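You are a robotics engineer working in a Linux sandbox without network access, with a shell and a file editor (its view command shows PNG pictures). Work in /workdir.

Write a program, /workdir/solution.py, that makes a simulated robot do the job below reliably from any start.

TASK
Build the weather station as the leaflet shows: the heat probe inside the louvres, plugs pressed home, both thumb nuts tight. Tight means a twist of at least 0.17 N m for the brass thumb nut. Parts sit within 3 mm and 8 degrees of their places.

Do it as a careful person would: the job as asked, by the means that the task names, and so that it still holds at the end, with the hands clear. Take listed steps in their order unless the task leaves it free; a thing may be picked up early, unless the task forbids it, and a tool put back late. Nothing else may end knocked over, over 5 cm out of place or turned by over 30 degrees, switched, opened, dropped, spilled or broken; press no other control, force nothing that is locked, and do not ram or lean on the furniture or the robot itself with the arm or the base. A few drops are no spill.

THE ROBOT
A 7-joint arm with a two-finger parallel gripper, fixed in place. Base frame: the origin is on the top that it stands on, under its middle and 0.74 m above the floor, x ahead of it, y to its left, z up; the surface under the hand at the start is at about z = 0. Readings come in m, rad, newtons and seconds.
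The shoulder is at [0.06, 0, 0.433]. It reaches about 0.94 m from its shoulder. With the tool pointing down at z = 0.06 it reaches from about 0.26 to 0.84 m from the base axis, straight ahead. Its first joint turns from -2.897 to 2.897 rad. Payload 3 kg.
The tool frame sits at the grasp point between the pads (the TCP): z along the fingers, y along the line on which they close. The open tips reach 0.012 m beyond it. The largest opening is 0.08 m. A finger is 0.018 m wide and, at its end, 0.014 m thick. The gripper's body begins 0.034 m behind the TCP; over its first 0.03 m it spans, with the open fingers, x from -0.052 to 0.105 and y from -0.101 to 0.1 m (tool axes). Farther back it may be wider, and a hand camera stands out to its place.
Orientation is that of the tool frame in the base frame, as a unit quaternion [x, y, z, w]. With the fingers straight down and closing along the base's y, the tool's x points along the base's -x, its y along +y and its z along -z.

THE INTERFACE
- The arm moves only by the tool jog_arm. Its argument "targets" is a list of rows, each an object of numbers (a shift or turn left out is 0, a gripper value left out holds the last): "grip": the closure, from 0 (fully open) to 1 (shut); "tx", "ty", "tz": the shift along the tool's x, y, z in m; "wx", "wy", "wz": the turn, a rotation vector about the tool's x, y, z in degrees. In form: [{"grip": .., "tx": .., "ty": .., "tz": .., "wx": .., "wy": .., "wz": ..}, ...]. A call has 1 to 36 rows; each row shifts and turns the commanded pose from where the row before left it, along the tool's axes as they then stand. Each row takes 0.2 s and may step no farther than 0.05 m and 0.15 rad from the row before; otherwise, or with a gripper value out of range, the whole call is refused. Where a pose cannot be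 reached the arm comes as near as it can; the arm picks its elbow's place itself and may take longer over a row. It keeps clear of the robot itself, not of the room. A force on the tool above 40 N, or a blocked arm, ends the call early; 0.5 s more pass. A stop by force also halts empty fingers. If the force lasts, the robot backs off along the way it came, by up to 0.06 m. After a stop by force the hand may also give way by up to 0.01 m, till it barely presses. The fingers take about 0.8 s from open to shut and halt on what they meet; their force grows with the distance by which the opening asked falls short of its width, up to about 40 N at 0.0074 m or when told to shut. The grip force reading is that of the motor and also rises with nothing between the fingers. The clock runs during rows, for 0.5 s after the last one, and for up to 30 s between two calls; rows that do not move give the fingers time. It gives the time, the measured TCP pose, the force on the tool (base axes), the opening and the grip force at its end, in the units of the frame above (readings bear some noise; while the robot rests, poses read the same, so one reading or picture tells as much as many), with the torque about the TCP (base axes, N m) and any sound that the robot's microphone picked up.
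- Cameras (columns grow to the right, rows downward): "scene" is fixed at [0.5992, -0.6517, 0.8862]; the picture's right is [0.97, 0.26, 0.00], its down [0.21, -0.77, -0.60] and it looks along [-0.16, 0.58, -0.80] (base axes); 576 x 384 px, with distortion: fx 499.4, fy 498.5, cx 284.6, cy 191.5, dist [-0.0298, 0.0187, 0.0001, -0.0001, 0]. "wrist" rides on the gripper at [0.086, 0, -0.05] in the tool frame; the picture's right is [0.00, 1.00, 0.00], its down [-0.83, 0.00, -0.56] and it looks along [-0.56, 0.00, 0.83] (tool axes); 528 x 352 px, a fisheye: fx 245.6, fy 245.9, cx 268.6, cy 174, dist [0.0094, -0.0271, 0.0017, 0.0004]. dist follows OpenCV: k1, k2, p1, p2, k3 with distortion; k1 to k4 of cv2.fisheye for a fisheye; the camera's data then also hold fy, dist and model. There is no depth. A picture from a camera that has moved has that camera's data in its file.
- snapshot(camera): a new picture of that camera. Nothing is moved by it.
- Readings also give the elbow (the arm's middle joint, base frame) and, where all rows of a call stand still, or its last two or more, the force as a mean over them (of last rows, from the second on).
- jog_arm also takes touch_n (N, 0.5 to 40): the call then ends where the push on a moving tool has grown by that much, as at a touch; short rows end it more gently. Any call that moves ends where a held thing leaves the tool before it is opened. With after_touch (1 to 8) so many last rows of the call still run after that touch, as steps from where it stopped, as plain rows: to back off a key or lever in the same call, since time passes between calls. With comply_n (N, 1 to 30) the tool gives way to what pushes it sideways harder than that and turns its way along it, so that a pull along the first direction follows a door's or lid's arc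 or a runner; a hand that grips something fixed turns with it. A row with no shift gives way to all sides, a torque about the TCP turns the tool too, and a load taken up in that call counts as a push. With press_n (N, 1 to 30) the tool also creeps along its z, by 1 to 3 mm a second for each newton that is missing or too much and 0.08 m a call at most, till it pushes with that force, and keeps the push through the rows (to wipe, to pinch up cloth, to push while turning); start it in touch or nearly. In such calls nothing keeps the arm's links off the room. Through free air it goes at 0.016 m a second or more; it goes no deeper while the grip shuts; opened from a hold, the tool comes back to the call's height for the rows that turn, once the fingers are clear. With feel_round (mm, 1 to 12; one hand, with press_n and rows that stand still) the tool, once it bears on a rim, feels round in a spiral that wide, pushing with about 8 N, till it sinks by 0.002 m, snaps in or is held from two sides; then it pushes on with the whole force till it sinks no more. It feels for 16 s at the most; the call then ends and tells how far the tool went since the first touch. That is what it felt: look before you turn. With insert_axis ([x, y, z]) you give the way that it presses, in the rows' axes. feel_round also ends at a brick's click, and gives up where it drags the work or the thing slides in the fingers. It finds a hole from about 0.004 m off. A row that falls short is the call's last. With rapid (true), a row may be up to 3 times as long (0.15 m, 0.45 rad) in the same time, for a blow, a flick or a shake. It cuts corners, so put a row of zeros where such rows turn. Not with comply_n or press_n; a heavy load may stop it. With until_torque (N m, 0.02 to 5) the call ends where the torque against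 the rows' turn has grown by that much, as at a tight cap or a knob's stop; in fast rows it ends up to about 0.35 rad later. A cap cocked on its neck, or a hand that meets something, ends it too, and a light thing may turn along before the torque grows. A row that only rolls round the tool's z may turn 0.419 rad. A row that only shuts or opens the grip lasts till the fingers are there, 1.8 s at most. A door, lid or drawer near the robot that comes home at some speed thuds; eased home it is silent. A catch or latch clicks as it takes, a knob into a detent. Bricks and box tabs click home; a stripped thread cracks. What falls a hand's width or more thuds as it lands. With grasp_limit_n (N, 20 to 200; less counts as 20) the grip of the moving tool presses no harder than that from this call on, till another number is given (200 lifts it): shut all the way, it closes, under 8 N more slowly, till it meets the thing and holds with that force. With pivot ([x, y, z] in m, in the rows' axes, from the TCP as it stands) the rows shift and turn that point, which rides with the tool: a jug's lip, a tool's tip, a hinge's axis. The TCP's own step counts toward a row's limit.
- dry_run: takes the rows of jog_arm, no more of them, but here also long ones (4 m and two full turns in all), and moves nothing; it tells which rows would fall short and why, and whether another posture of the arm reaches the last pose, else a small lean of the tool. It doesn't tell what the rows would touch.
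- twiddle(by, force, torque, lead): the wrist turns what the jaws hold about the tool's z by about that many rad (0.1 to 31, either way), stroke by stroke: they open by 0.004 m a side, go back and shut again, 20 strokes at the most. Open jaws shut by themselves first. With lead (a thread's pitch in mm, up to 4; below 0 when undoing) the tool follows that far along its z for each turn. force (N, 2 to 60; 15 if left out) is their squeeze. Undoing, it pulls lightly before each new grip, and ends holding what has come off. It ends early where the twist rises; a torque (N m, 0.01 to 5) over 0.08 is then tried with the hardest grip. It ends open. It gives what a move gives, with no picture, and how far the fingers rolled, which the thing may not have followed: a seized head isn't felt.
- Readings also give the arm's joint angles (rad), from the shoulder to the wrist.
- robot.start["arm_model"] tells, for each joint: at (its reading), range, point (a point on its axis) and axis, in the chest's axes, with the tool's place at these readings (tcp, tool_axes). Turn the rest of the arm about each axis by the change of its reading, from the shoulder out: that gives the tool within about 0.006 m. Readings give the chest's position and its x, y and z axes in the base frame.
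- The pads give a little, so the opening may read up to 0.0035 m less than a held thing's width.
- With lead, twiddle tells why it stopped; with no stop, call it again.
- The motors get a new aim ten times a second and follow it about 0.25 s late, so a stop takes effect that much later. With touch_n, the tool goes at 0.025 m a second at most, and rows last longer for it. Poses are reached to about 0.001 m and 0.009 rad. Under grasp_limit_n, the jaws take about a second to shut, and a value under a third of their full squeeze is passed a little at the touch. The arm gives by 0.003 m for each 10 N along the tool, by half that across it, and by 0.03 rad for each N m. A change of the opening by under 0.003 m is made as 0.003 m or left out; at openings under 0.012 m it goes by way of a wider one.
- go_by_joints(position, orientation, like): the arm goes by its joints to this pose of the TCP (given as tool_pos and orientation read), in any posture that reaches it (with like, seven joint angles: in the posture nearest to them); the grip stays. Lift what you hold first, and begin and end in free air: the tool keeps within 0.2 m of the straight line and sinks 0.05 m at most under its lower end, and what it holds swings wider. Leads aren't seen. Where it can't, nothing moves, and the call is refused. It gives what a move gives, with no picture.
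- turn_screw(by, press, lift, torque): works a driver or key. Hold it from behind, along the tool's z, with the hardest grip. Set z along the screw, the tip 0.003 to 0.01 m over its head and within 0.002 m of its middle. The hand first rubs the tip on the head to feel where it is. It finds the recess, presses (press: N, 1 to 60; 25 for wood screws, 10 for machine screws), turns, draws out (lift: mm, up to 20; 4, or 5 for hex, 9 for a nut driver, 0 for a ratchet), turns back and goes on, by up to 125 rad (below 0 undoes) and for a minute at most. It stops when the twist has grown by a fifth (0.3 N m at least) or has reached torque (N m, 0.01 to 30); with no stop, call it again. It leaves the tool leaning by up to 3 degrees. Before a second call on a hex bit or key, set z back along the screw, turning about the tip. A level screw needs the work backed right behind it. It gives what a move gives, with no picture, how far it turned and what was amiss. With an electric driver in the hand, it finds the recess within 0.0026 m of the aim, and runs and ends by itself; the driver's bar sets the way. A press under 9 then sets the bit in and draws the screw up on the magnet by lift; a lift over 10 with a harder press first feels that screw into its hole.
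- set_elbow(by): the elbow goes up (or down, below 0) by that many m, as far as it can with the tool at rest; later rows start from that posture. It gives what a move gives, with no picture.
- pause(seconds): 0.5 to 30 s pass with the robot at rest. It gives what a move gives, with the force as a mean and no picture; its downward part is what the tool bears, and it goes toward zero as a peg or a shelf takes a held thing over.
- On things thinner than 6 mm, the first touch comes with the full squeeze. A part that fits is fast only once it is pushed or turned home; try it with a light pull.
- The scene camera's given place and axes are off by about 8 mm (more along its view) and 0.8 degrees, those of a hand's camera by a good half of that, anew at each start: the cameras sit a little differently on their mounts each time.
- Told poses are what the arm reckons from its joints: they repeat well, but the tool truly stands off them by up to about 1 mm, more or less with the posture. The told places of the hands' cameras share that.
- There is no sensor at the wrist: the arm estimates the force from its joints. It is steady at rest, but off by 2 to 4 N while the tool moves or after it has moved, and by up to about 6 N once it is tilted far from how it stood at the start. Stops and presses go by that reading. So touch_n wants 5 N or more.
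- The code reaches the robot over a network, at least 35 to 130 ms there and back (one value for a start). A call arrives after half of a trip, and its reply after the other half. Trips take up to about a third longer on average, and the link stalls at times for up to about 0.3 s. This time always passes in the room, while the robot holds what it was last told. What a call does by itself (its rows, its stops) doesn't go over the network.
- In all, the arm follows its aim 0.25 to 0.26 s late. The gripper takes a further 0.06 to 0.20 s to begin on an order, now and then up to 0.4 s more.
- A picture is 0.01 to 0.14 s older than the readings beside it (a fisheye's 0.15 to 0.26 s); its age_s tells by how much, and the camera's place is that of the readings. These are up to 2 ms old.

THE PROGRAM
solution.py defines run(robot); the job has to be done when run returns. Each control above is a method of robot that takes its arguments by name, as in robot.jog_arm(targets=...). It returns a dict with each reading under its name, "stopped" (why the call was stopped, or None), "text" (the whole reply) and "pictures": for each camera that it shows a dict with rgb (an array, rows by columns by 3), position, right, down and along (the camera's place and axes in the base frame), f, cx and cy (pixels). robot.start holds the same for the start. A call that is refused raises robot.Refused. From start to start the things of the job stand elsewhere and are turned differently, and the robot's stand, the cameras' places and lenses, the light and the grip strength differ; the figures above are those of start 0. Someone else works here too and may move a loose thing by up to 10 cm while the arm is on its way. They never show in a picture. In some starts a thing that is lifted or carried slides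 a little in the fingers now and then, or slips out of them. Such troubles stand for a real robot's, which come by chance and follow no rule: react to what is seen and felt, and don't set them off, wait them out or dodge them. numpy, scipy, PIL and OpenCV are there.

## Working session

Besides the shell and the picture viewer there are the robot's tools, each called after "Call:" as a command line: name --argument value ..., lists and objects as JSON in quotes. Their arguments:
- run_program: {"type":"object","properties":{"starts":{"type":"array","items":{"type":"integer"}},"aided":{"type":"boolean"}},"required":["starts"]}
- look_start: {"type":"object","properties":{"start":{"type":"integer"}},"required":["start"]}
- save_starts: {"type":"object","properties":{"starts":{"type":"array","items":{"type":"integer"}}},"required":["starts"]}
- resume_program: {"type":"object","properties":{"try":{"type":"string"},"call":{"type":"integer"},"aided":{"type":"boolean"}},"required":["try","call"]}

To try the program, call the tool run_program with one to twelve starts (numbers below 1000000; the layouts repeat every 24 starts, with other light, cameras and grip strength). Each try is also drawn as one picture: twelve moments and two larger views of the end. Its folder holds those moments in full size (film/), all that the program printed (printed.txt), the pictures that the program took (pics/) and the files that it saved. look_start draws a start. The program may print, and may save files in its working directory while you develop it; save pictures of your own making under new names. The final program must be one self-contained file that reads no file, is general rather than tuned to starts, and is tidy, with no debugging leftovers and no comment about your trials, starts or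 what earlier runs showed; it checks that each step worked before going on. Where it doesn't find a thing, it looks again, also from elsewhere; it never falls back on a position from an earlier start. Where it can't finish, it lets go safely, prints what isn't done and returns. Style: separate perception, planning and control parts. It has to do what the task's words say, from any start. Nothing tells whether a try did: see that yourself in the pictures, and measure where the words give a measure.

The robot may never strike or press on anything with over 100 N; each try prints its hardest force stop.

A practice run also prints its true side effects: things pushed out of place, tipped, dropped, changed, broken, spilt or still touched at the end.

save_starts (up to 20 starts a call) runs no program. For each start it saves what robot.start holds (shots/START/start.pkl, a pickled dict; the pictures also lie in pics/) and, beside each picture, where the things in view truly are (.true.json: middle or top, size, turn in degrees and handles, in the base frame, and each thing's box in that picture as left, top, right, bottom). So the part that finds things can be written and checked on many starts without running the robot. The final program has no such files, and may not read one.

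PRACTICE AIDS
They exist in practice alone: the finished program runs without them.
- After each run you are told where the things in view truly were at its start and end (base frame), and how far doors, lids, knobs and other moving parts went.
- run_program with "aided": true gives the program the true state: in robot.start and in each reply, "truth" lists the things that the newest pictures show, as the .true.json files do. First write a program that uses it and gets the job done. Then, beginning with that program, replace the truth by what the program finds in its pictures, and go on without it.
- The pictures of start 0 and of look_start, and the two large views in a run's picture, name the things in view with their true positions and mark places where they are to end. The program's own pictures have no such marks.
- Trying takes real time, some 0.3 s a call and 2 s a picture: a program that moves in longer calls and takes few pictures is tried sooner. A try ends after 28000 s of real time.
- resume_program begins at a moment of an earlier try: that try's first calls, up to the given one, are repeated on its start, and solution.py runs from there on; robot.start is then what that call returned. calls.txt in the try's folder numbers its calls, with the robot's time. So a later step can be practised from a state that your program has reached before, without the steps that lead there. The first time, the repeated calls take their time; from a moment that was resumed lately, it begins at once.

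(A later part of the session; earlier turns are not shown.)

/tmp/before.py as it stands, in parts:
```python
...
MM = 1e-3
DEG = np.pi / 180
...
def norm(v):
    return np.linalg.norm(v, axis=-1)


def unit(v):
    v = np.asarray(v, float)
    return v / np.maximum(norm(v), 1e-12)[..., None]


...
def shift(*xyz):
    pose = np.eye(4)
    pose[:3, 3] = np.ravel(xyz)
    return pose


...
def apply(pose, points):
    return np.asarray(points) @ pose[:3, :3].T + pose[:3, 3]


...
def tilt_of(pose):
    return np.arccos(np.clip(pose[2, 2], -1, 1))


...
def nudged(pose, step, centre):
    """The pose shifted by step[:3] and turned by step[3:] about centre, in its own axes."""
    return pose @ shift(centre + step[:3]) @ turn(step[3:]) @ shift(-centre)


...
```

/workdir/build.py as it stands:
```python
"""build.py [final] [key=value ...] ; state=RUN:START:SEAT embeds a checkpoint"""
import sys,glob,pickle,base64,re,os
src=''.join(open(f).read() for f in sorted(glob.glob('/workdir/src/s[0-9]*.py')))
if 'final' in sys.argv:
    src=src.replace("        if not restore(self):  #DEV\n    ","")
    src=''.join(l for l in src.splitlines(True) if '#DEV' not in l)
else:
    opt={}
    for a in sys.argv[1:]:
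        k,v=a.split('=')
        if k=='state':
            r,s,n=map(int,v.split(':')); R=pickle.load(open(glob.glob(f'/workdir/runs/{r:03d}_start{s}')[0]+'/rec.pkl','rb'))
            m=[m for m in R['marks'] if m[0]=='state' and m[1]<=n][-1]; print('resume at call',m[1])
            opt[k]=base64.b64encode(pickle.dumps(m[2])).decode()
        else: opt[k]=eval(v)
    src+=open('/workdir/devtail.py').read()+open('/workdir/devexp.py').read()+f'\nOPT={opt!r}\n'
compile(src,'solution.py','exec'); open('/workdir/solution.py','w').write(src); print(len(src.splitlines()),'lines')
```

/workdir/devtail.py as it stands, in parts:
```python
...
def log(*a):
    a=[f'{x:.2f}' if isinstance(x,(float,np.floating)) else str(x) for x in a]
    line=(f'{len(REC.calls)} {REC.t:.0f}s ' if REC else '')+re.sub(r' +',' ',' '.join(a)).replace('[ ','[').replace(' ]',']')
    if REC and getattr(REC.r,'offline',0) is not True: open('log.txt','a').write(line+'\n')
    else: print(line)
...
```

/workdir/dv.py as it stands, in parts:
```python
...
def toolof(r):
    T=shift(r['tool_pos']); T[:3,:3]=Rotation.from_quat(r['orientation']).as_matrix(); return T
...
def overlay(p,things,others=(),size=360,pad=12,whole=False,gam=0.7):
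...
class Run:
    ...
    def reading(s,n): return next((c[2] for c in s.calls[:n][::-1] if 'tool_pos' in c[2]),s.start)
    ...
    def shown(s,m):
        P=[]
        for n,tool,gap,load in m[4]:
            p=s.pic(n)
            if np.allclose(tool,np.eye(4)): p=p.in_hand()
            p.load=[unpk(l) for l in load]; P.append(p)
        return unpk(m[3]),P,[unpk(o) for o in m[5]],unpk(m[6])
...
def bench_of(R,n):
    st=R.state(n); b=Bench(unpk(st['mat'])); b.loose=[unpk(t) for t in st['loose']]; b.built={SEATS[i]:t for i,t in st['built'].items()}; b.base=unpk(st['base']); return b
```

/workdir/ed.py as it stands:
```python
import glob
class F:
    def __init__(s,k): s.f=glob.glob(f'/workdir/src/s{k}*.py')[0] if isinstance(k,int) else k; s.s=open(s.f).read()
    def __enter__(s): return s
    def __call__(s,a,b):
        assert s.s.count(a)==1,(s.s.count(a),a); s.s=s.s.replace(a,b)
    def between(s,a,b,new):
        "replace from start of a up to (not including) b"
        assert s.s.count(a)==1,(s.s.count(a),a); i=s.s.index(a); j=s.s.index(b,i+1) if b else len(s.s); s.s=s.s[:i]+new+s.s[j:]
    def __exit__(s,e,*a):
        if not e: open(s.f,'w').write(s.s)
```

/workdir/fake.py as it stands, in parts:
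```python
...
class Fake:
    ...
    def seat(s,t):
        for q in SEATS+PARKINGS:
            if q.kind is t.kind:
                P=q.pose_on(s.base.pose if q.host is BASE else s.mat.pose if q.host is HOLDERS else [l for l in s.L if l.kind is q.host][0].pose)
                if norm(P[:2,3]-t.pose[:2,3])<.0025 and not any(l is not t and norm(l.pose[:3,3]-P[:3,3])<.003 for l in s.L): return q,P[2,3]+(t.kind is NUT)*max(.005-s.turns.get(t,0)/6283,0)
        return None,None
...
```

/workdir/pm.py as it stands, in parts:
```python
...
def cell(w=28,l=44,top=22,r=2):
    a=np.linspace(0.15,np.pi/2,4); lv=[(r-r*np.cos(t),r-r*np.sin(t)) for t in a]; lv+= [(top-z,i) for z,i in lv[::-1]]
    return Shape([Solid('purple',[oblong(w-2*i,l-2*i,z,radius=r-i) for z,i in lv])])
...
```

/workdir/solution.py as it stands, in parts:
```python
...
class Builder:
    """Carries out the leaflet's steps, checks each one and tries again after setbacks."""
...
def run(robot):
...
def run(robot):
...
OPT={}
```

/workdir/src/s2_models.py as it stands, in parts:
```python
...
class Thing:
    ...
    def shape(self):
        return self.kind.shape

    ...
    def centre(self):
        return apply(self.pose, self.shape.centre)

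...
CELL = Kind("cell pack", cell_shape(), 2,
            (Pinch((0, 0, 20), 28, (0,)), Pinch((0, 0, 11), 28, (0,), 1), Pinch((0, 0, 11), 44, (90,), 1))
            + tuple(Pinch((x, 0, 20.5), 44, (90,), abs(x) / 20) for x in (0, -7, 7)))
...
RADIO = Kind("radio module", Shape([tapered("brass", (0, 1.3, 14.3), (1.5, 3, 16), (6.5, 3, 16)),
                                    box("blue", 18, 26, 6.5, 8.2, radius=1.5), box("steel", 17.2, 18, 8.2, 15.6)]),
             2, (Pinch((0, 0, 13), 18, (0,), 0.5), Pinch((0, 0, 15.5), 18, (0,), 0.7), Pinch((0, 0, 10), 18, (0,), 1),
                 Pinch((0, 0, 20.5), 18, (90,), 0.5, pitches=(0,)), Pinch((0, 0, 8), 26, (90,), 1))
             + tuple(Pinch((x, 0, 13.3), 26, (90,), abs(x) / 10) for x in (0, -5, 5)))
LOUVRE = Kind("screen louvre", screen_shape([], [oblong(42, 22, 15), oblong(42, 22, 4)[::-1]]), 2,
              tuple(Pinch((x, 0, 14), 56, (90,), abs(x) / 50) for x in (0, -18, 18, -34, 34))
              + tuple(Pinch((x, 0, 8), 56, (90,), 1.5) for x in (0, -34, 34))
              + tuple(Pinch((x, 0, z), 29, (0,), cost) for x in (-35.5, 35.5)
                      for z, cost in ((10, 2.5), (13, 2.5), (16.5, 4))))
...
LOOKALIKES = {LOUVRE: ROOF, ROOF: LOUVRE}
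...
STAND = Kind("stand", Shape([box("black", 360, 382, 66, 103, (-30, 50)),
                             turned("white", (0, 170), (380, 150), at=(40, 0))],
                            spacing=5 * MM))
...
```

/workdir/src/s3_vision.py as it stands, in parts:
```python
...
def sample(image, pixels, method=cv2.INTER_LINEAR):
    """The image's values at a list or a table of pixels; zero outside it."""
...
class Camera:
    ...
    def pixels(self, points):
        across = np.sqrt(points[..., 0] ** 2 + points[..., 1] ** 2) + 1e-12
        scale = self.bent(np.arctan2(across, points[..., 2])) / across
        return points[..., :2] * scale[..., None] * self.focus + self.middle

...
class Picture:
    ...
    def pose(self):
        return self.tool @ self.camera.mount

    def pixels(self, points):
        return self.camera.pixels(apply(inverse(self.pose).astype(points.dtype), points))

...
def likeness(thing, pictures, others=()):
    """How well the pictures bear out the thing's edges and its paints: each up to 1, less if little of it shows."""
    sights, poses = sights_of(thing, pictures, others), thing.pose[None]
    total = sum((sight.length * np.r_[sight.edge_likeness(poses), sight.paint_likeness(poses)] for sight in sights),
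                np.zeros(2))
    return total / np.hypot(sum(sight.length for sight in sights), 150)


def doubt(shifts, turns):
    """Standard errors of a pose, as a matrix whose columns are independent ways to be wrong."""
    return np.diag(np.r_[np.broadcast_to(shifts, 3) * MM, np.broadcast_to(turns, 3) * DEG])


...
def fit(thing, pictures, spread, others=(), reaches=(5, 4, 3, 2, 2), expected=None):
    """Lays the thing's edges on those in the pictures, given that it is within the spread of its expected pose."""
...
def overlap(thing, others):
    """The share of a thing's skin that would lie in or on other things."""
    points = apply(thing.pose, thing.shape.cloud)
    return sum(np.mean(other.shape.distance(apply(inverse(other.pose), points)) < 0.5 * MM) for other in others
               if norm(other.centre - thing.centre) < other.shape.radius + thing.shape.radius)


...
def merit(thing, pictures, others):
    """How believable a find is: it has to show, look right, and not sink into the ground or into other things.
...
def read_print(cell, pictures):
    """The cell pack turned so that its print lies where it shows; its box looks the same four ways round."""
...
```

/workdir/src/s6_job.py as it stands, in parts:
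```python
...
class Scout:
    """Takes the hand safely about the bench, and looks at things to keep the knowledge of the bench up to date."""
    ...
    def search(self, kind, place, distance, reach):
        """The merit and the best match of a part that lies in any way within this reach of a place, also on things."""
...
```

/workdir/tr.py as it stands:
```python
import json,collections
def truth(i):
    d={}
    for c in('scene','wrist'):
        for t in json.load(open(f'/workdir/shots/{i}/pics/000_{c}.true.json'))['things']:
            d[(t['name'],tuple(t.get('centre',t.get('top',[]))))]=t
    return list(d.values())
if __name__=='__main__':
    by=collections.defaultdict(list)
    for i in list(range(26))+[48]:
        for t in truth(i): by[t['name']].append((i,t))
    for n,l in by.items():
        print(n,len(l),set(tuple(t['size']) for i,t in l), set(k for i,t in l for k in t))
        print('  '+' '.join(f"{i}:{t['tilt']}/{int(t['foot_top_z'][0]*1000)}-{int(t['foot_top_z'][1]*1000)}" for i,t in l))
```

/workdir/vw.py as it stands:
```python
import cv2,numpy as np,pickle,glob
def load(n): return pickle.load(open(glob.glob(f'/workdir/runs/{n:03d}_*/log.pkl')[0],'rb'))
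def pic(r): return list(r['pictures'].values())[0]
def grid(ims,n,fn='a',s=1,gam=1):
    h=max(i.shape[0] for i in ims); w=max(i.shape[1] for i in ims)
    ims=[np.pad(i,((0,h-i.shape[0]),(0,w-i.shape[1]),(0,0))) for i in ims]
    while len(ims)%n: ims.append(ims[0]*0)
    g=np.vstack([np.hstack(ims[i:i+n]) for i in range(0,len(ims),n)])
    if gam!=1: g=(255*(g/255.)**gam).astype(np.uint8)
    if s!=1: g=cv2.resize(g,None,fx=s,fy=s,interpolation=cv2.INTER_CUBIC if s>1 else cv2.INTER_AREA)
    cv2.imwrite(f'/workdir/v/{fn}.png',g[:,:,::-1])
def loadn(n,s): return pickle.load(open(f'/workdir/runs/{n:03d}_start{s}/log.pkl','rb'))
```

View /workdir/v/a.png

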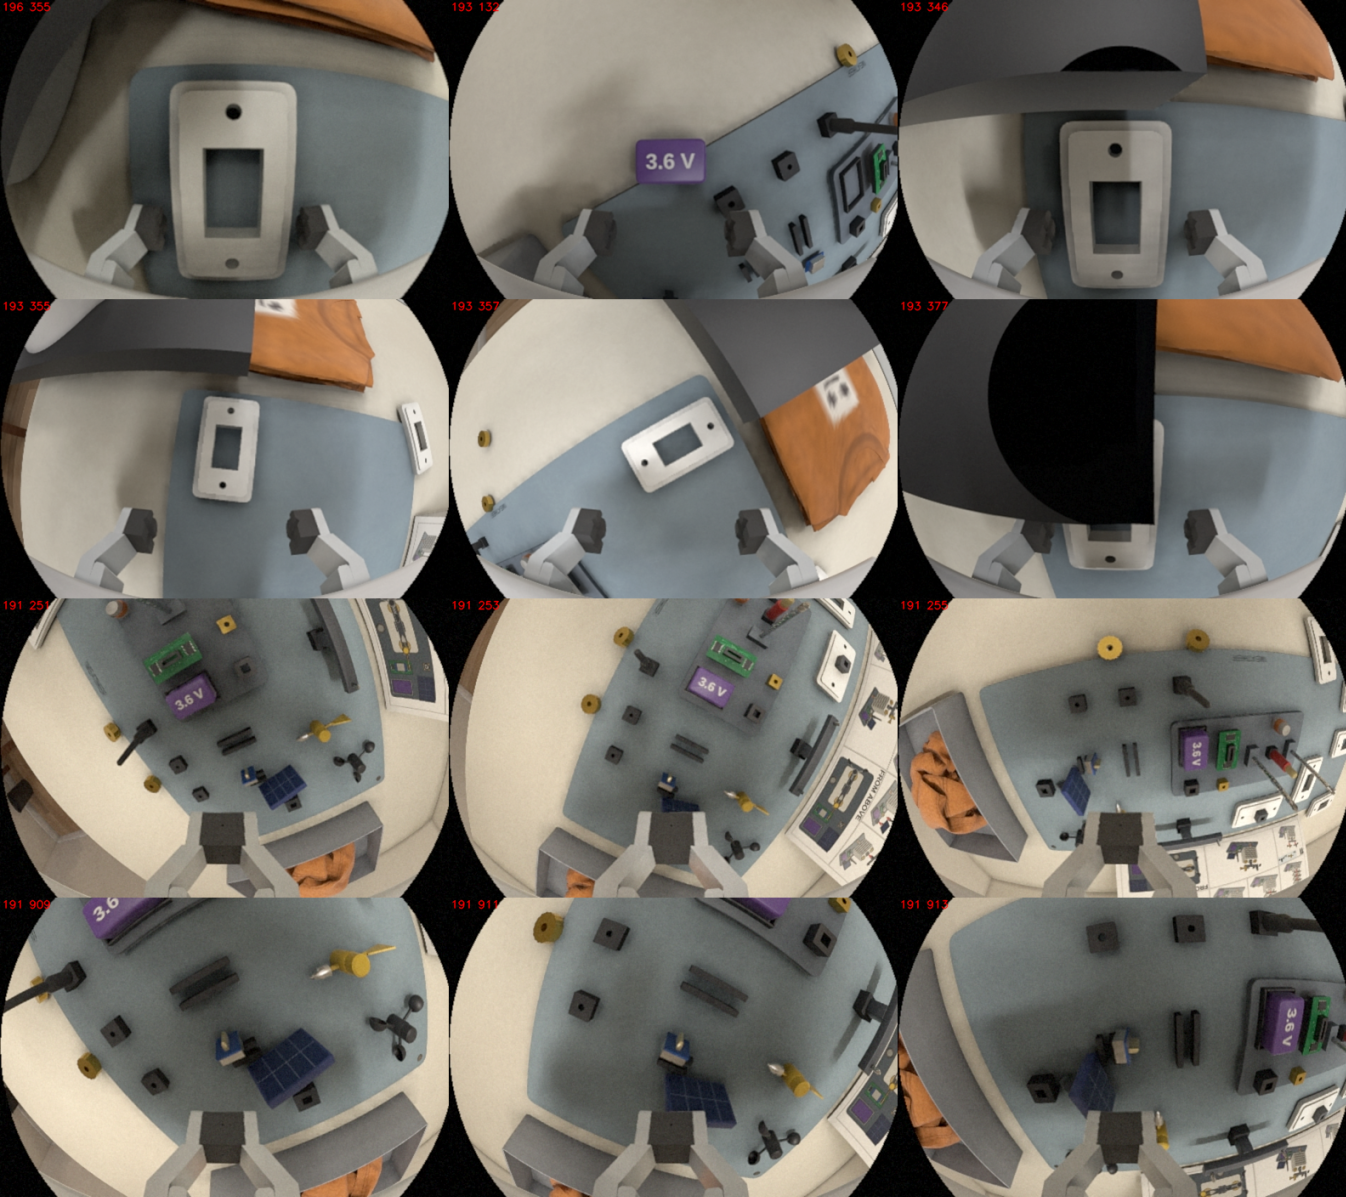

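```bash
cd /workdir && python - <<'EOF'
from dv import *
R=Run(24,193); ims=[]
for m in R.shows:
    if m[1] in (343,359) :
        t,P,O,H=R.shown(m)
        flat=Thing(LOUVRE,shift(.197,.205,.006))
        f=fit(flat,P,doubt((2,2,.5),(.1,.1,2)),O)
        print(m[1],m[2],t.centre,tilt_of(t.pose)/DEG,merit(t,P,O),likeness(t,P,O),'flat',f.centre,merit(f,P,O),likeness(f,P,O),overlap(f,O),[(o.kind.name,o.centre) for o in O if norm(o.centre-f.centre)<.12])
        for p in P:
            im=overlay(p,[t,Thing(STAND,np.eye(4))],O,1,whole=True); im[p.usable<.5,0]=im[p.usable<.5,0]//2+100; ims.append(im)
for n in (339,463): print([(p.centre,round(tilt_of(p.pose)/DEG)) for p in bench_of(R,n).loose if p.kind is LOUVRE])
m=[m for m in R.shows if m[1]==132][0]; t,P,O,H=R.shown(m); im=overlay(P[-1],[t],O,352,pad=20); ims.append(np.pad(im,((0,0),(0,176),(0,0))))
grid(ims,3,s=.85,gam=1)
print(R.reading(377)['tool_pos'],(toolof(R.reading(377))@R.cam.mount)[:3,3])
EOF
grep -n "^def merit" -A48 src/s3*.py; awk '$1<=60' runs/024_start193/log.txt | grep "find\|search" | cut -c1-120
```

```text
343 AB [0.2  0.21 0.03] 0.7231054014826587 0.5835149574536933 [0.49 0.18] flat [0.2  0.2  0.01] 0.23896083520340505 [0.87 0.36] 0.6115351993214588 [('screen louvre', array([0.2 , 0.2 , 0.01]))]
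359 search [0.2  0.21 0.04] 20.488209067422574 0.6991304413911704 [0.51 0.54] flat [0.2  0.21 0.01] 0.3700601105204723 [0.84 0.3 ] 0.5156912637828668 [('screen louvre', array([0.2 , 0.2 , 0.01]))]
[(array([0.2 , 0.2 , 0.01]), 0), (array([0.21, 0.2 , 0.03]), 4)]
[(array([0.2 , 0.2 , 0.01]), 0)]
[0.199, 0.2109, 0.0429] [0.14 0.21 0.12]
564:def merit(thing, pictures, others):
565-    """How believable a find is: it has to show, look right, and not sink into the ground or into other things.
566-
567-    Louvres and roof may take on the table's colour, and each has to match better than the other would in its place.
568-    """
569-    edges, paints = likeness(thing, pictures, others)
570-    faults = (2 * max(overlap(thing, others) - 0.2, 0)
571-              + 0.05 * max(-height_over_ground(thing, pictures[0].mat) / MM - 3, 0))
572-    if thing.kind in LOOKALIKES:
573-        lead = likeness(Thing(LOOKALIKES[thing.kind], thing.pose), pictures, others) - (edges, paints)
574-        faults, paints = faults + np.clip(lead @ (15, 4), 0, 0.7), max(paints, 0.3)
575-    return min(edges, likeness(thing, pictures)[0] + 0.06) * (1 + 0.5 * paints) + 0.1 * paints - faults
576-
577-
578-def slack(thing, settled=False):
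579-    """How far off a guess tends to be.  If the thing has settled on level ground, its tilt is known."""
580-    swing = min(5 * MM / thing.shape.radius / DEG, 12)
581-    spread = doubt((2, 2, 1), (0.2, 0.2, swing)) if settled else doubt(2, swing)
582-    return np.kron(np.eye(2), thing.pose[:3, :3].T) @ spread
583-
584-
585-def sharpen(thing, pictures, others, settled=False):
586-    """The pose that a rough guess comes to when it is fitted to the pictures."""
587-    spread = slack(thing, settled)
588-    seen = fit(climb(thing, pictures, spread, others), pictures, 2 * spread, others, (4, 3, 2, 2), thing.pose)
589-    return read_post(seen, pictures, others) if thing.kind is SOLAR and not settled else seen
590-
591-
592-def refine(thing, pictures, others):
593-    """The merit and exact pose of a roughly known loose part; it most likely stands in a holder or lies flat."""
594-    for holder in HOLDERS_FOR.get(thing.kind, ()):
595-        if thing.off(pictures[0].mat.pose @ holder) < 5 * MM:
596-            finds = [(0, fit(thing, pictures, doubt((1.5, 1.5, 0.4), (0.3, 0.3, 1)), others))]
597-            break
598-    else:
599-        finds = [(0, sharpen(thing.at_rest(), pictures, others, settled=True))]
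600-    finds.append((0.07, sharpen(thing, pictures, others)))
601-    return max(((merit(seen, pictures, others) - oddness, seen) for oddness, seen in finds), key=lambda entry: entry[0])
602-
603-
604-def read_post(panel, pictures, others):
605-    """The solar panel turned so that its post shows and bears on something; its face looks the same two ways round."""
606-    def evidence(thing):
607-        sights = sights_of(Thing(SOLAR_POST, thing.pose), pictures, [Thing(SOLAR_FACE, thing.pose), *others])
608-        post = sum(sight.length * (sight.edge_likeness(thing.pose[None])[0] - 0.15) for sight in sights)
609-        gap = min([height_over_ground(thing, pictures[0].mat)]
610-                  + [other.shape.distance(apply(inverse(other.pose) @ thing.pose, thing.shape.cloud)).min()
611-                     for other in others])
612-        if OPT.get("post"): print(f"({post:.0f} h{gap / MM:.0f})", end="")  #DEV
25 45s find 0.66 screen louvre 0.71 
```

View /workdir/v/a.png

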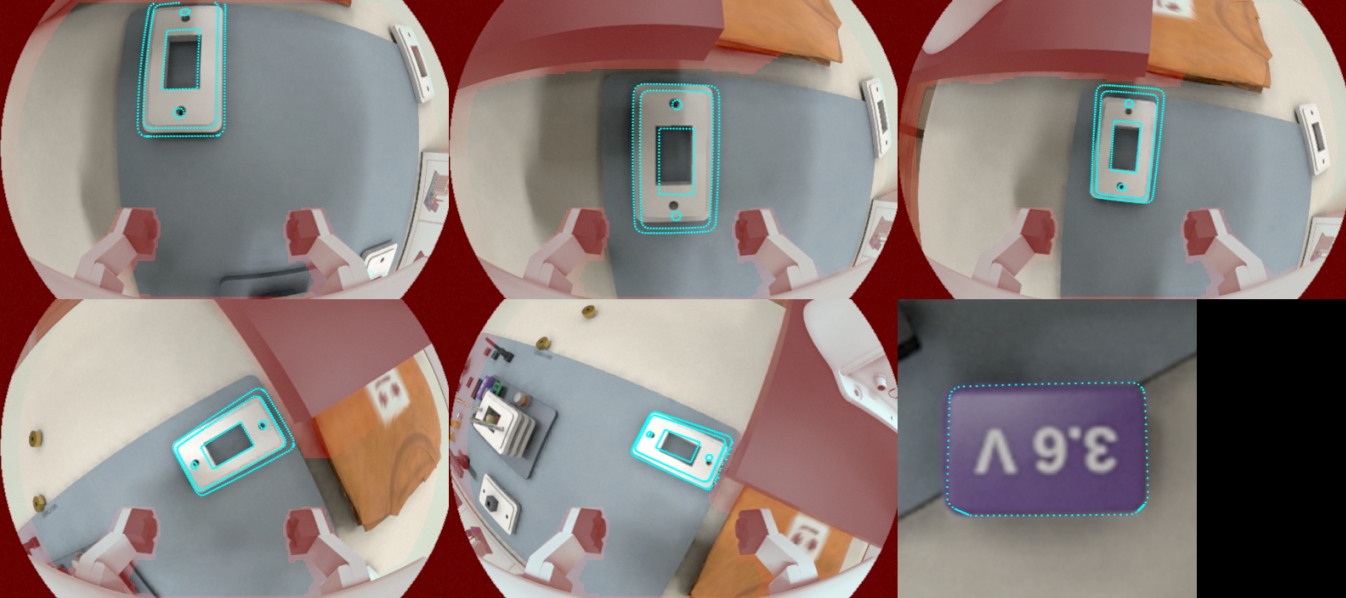

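```bash
cd /workdir && python - <<'EOF'
from ed import F
with F(3) as r:
    r("""and each has to match better than the other would in its place.
""","""and each has to match better than the other would in its place.
    One that seems to lie right on top of a loose one is most likely that same one seen twice.
""")
    r("""        faults, paints = faults + np.clip(lead @ (15, 4), 0, 0.7), max(paints, 0.3)
""","""        twice = any(other.kind in LOOKALIKES and other.centre[2] < 20 * MM
                    and norm(other.centre - thing.centre) < 38 * MM for other in others)
        faults, paints = faults + np.clip(lead @ (15, 4), 0, 0.7) + 0.3 * twice, max(paints, 0.3)
""")
    r.between("""
    def contrast(pose):
        facing""","""    poses = [nudged(cell.pose""","""    inks = ink + np.array(list(itertools.product(*[np.linspace(-2.4, 2.4, 9)] * 2, [0])))[:, None] * MM

    def contrast(pose):
        facing = [picture for picture in pictures if unit(picture.pose[:3, 3] - cell.centre) @ pose[:3, 2] > 0.35]
        return np.mean([sample(picture.tones, picture.pixels(apply(pose, inks)))[..., 0].mean(1).max()
                        - np.median(sample(picture.tones, picture.pixels(apply(pose, blank)))[:, 0])
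                        for picture in facing] or [0.2])

""")
with F(6) as r:
    r("""        for spot in [place * [1, 1, 0]] + sorted(spots, key=lambda spot: norm(spot - place)):
            score, thing = self.search(kind, spot, 0.26, 0.17)
""","""        wide = [(spot, 0.26, 0.17) for spot in [place * [1, 1, 0]] + sorted(spots, key=lambda spot: norm(spot - place))]
        for spot, distance, reach in wide[:1] + [(place * [1, 1, 0], 0.15 + kind.shape.radius, 0.07)] + wide[1:]:
            score, thing = self.search(kind, spot, distance, reach)
""")
EOF
cat > t97.py <<'EOF'
from dv import *
import dv,io,contextlib
from multiprocessing import Pool
def one(d):
    R=Run(int(d[5:8]),int(d.split('start')[-1])); old={int(l.split()[0]):l.split('print')[1].strip() for l in open(d+'/log.txt') if ' print ' in l}; res=[]
    for m in R.shows:
        if m[2]=='AB' and m[3][0]==CELL.name:
            t,P,O,H=R.shown(m); out=io.StringIO()
            with contextlib.redirect_stdout(out): read_print(t,P)
            v=[float(x) for x in out.getvalue().split('[')[1].split(']')[0].split()]
            res.append('/'.join(f'{x*100:.0f}' for x in v))
    return d[5:]+' '+' '.join(res)
with Pool(2) as p:
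    for r in p.imap(one,[d for d in sorted(glob.glob('runs/02[34]_*')) if os.path.exists(d+'/rec.pkl')]): print(r)
R=Run(24,191); m=[m for m in R.shows if m[1]==913][0]; t,P,O,H=R.shown(m); b=bench_of(R,250); b.loose=[l for l in b.loose if l.kind is not RADIO]
S=Scout.__new__(Scout); S.bench=b; S.look=lambda *a:P; dv.show=lambda *a:None; S.search(RADIO,np.array([.69,.26,0]),.17,.07)
R=Run(24,193)
for n in (353,384,424):
    m=[m for m in R.shows if m[1]==n][0]; t,P,O,H=R.shown(m); print(n,merit(t,P,O))
EOF
time python t97.py; grep -n "read_print" src/*.py
```

```text
023_start152 74/20/20/50 77/20/20/51 68/20/20/53 69/20/20/52
023_start155 75/20/20/57 75/20/20/55
023_start156 62/20/20/44 57/20/20/40 68/20/20/52 58/20/20/44 70/20/20/54 72/20/20/56
023_start157 71/20/20/48 74/20/20/49
023_start158 62/20/20/46 60/20/20/45 60/20/20/48 59/20/20/46
023_start159 61/20/20/44 56/20/20/40 59/20/20/42 56/20/20/41 76/20/20/58 75/20/20/55
023_start160 65/20/20/50 65/20/20/50 66/20/20/50 72/20/20/53
023_start162 71/20/20/50 76/20/20/51
023_start164 63/20/20/49 66/20/20/50
023_start173 71/20/20/51 77/20/20/52
024_start174 32/20/20/22 62/20/20/47 65/20/20/49
024_start175 69/20/20/46 72/20/20/47
024_start176 71/20/20/49 74/20/20/50
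024_start177 67/20/20/52 74/20/20/57 70/20/20/52 72/20/20/50
024_start185 70/20/20/46 73/20/20/45 70/20/20/45 74/20/20/48
024_start186 69/20/20/48 72/20/20/49
024_start191 69/20/20/51 63/20/20/45 62/20/20/38 55/20/20/33 63/20/20/48 67/20/20/48
024_start193 69/20/20/51 50/20/20/69 70/20/20/51 51/20/20/66 71/20/20/54 73/20/20/55 51/20/20/65 71/20/20/54 68/20/20/51
024_start194 65/20/20/52 70/20/20/52
024_start196 72/20/20/53 79/20/20/57
search radio module [0.69 0.26 0.] 0.17 0.76 [0.72 0.27 0.02] 
353 0.4835878218058807
384 0.5487329787460686
424 0.7594651855763064
src/s3_vision.py:623:def read_print(cell, pictures):
src/s3_vision.py:729:        thing = read_print(thing, nearest_pictures(thing, ballot.pictures))
src/s6_job.py:449:            part.pose = read_print(part, pictures).pose
real	0m10.273s
user	0m14.435s
sys	0m1.297s
```

```bash
cd /workdir && sed -i 's/for picture in facing\] or \[0.2\])/for picture in facing] or [0.17])/' src/s3_vision.py && python build.py final && grep -nE "OPT|\blog\(|\bshow\(|provoke|checkpoint|restore|#DEV|mmdeg|vs_truth|describe\(|truth|open\(|pickle" solution.py; awk 'length>120{print NR": "$0}' solution.py; sed -n 1,32p solution.py; grep -n "    def build" -A12 solution.py; python - <<'EOF'
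import ast,builtins,symtable,re
src=open('solution.py').read(); top=symtable.symtable(src,'s','exec'); G={s.get_name() for s in top.get_symbols() if s.is_assigned() or s.is_imported() or s.is_namespace()}
def walk(t):
    for s in t.get_symbols():
        if s.is_global() and s.is_referenced() and s.get_name() not in G and not hasattr(builtins,s.get_name()): print('undefined',t.get_name(),s.get_name())
    for c in t.get_children(): walk(c)
walk(top)
names=G|{n.name for n in ast.walk(ast.parse(src)) if isinstance(n,ast.FunctionDef)}
print('unused',[n for n in names if len(re.findall(r'\b'+n+r'\b',src))<2])
EOF
cat > t98.py <<'EOF'
import sys,time
from fake import Fake,OPT
import solution
OPT.update({a.split('=')[0]:eval(a.split('=')[1]) for a in sys.argv[2:]})
R=Fake(int(sys.argv[1])); t=time.time(); m=solution.Builder.mount
def mount(s,seat,snaps): print(seat.kind.name,round(time.time()-t),end='; ',flush=True); return m(s,seat,snaps)
solution.Builder.mount=mount; solution.run(R)
EOF
(timeout 330 python t98.py 3 > /tmp/a.txt 2>&1 & timeout 330 python t98.py 12 'drop=(3,8)' > /tmp/b.txt 2>&1; wait); tail -c 900 /tmp/a.txt; echo; tail -c 900 /tmp/b.txt
```

```text
2577 lines
623:    logs = np.log(np.asarray(rgb, np.float32) + DARK_LEVEL)
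806:    ratios = np.vstack([np.log(PAINTS[paint][:3] / (smooth[grounds[name] & fair] + 1))
822:        logs = np.log(blurred(picture.rgb, 1.5) + 2)
"""Builds the weather station of the leaflet with a seven-joint arm and its wrist camera.

The file has five parts: geometry (shapes of the kit and the hand), perception (finding
and measuring things in pictures), planning (grasps, postures and paths), control (moving,
gripping and pressing) and the job itself.  Poses are 4 x 4 matrices and lengths are in
metres; only the tables of shapes are written in millimetres.
"""
from contextlib import suppress
from dataclasses import dataclass, replace
from functools import cached_property, lru_cache
import itertools

import cv2
import numpy as np
from scipy.optimize import least_squares
from scipy.spatial import ConvexHull, cKDTree
from scipy.spatial.transform import Rotation

MM = 1e-3
DEG = np.pi / 180
X, Y, Z = np.eye(3)


# ======================================================================================
# Geometry
# ======================================================================================

def norm(v):
    return np.linalg.norm(v, axis=-1)


def unit(v):
2543:    def build(self):
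2544-        self.insist(self.scout.survey)
2545-        for seat in SEATS:
2546-            self.tried_grips = []
2547-            for late_seat in SEATS[-2:] if seat.kind is ROOF else ():
2548-                with suppress(Setback):
2549-                    self.insist(self.bring_near, late_seat, attempts=5)
2550-            self.insist(self.mount, seat, self.arm.snaps)
2551-            self.done.append(seat)
2552-
2553-    def withdraw(self):
2554-        """Lays down what is still held, if need be right where it is, and takes the hand up and away."""
2555-        arm, scout = self.arm, self.scout
unused []
smoke sniffer 50; heat probe 59; logger board 71; logger board 81; cell pack 88; radio module 97; screen louvre 106; screen louvre 117; screen louvre 123; screen louvre 133; screen louvre 143; screen louvre 160; screen roof 199; thumb nut 211; thumb nut 233; solar panel 251; stub aerial 258; cross arm 272; wind vane 277; cup wheel 286; The weather station is built.

smoke sniffer 49; heat probe 59; logger board 70;   FAKE: dropped logger board [0.61 0.26 0.02] 33.36235453432152
logger board 74; cell pack 93; radio module 102; screen louvre 108; screen louvre 119;   FAKE: dropped screen louvre [0.27 0.4  0.03] 90.0
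screen louvre 122;   FAKE: by joints [0.]
screen louvre 133; screen louvre 142; screen louvre 157; screen louvre 176; screen louvre 184; screen louvre 212; screen louvre 227; screen louvre 249; screen roof 274; thumb nut 287; thumb nut 305; solar panel 322; 
```

```bash
cd /workdir && rm -rf bak/src_025 && cp -r src bak/src_025 && cp solution.py bak/solution_025.py && md5sum solution.py
```

```text
ffafe97742da33465b8d129167718273  solution.py
```

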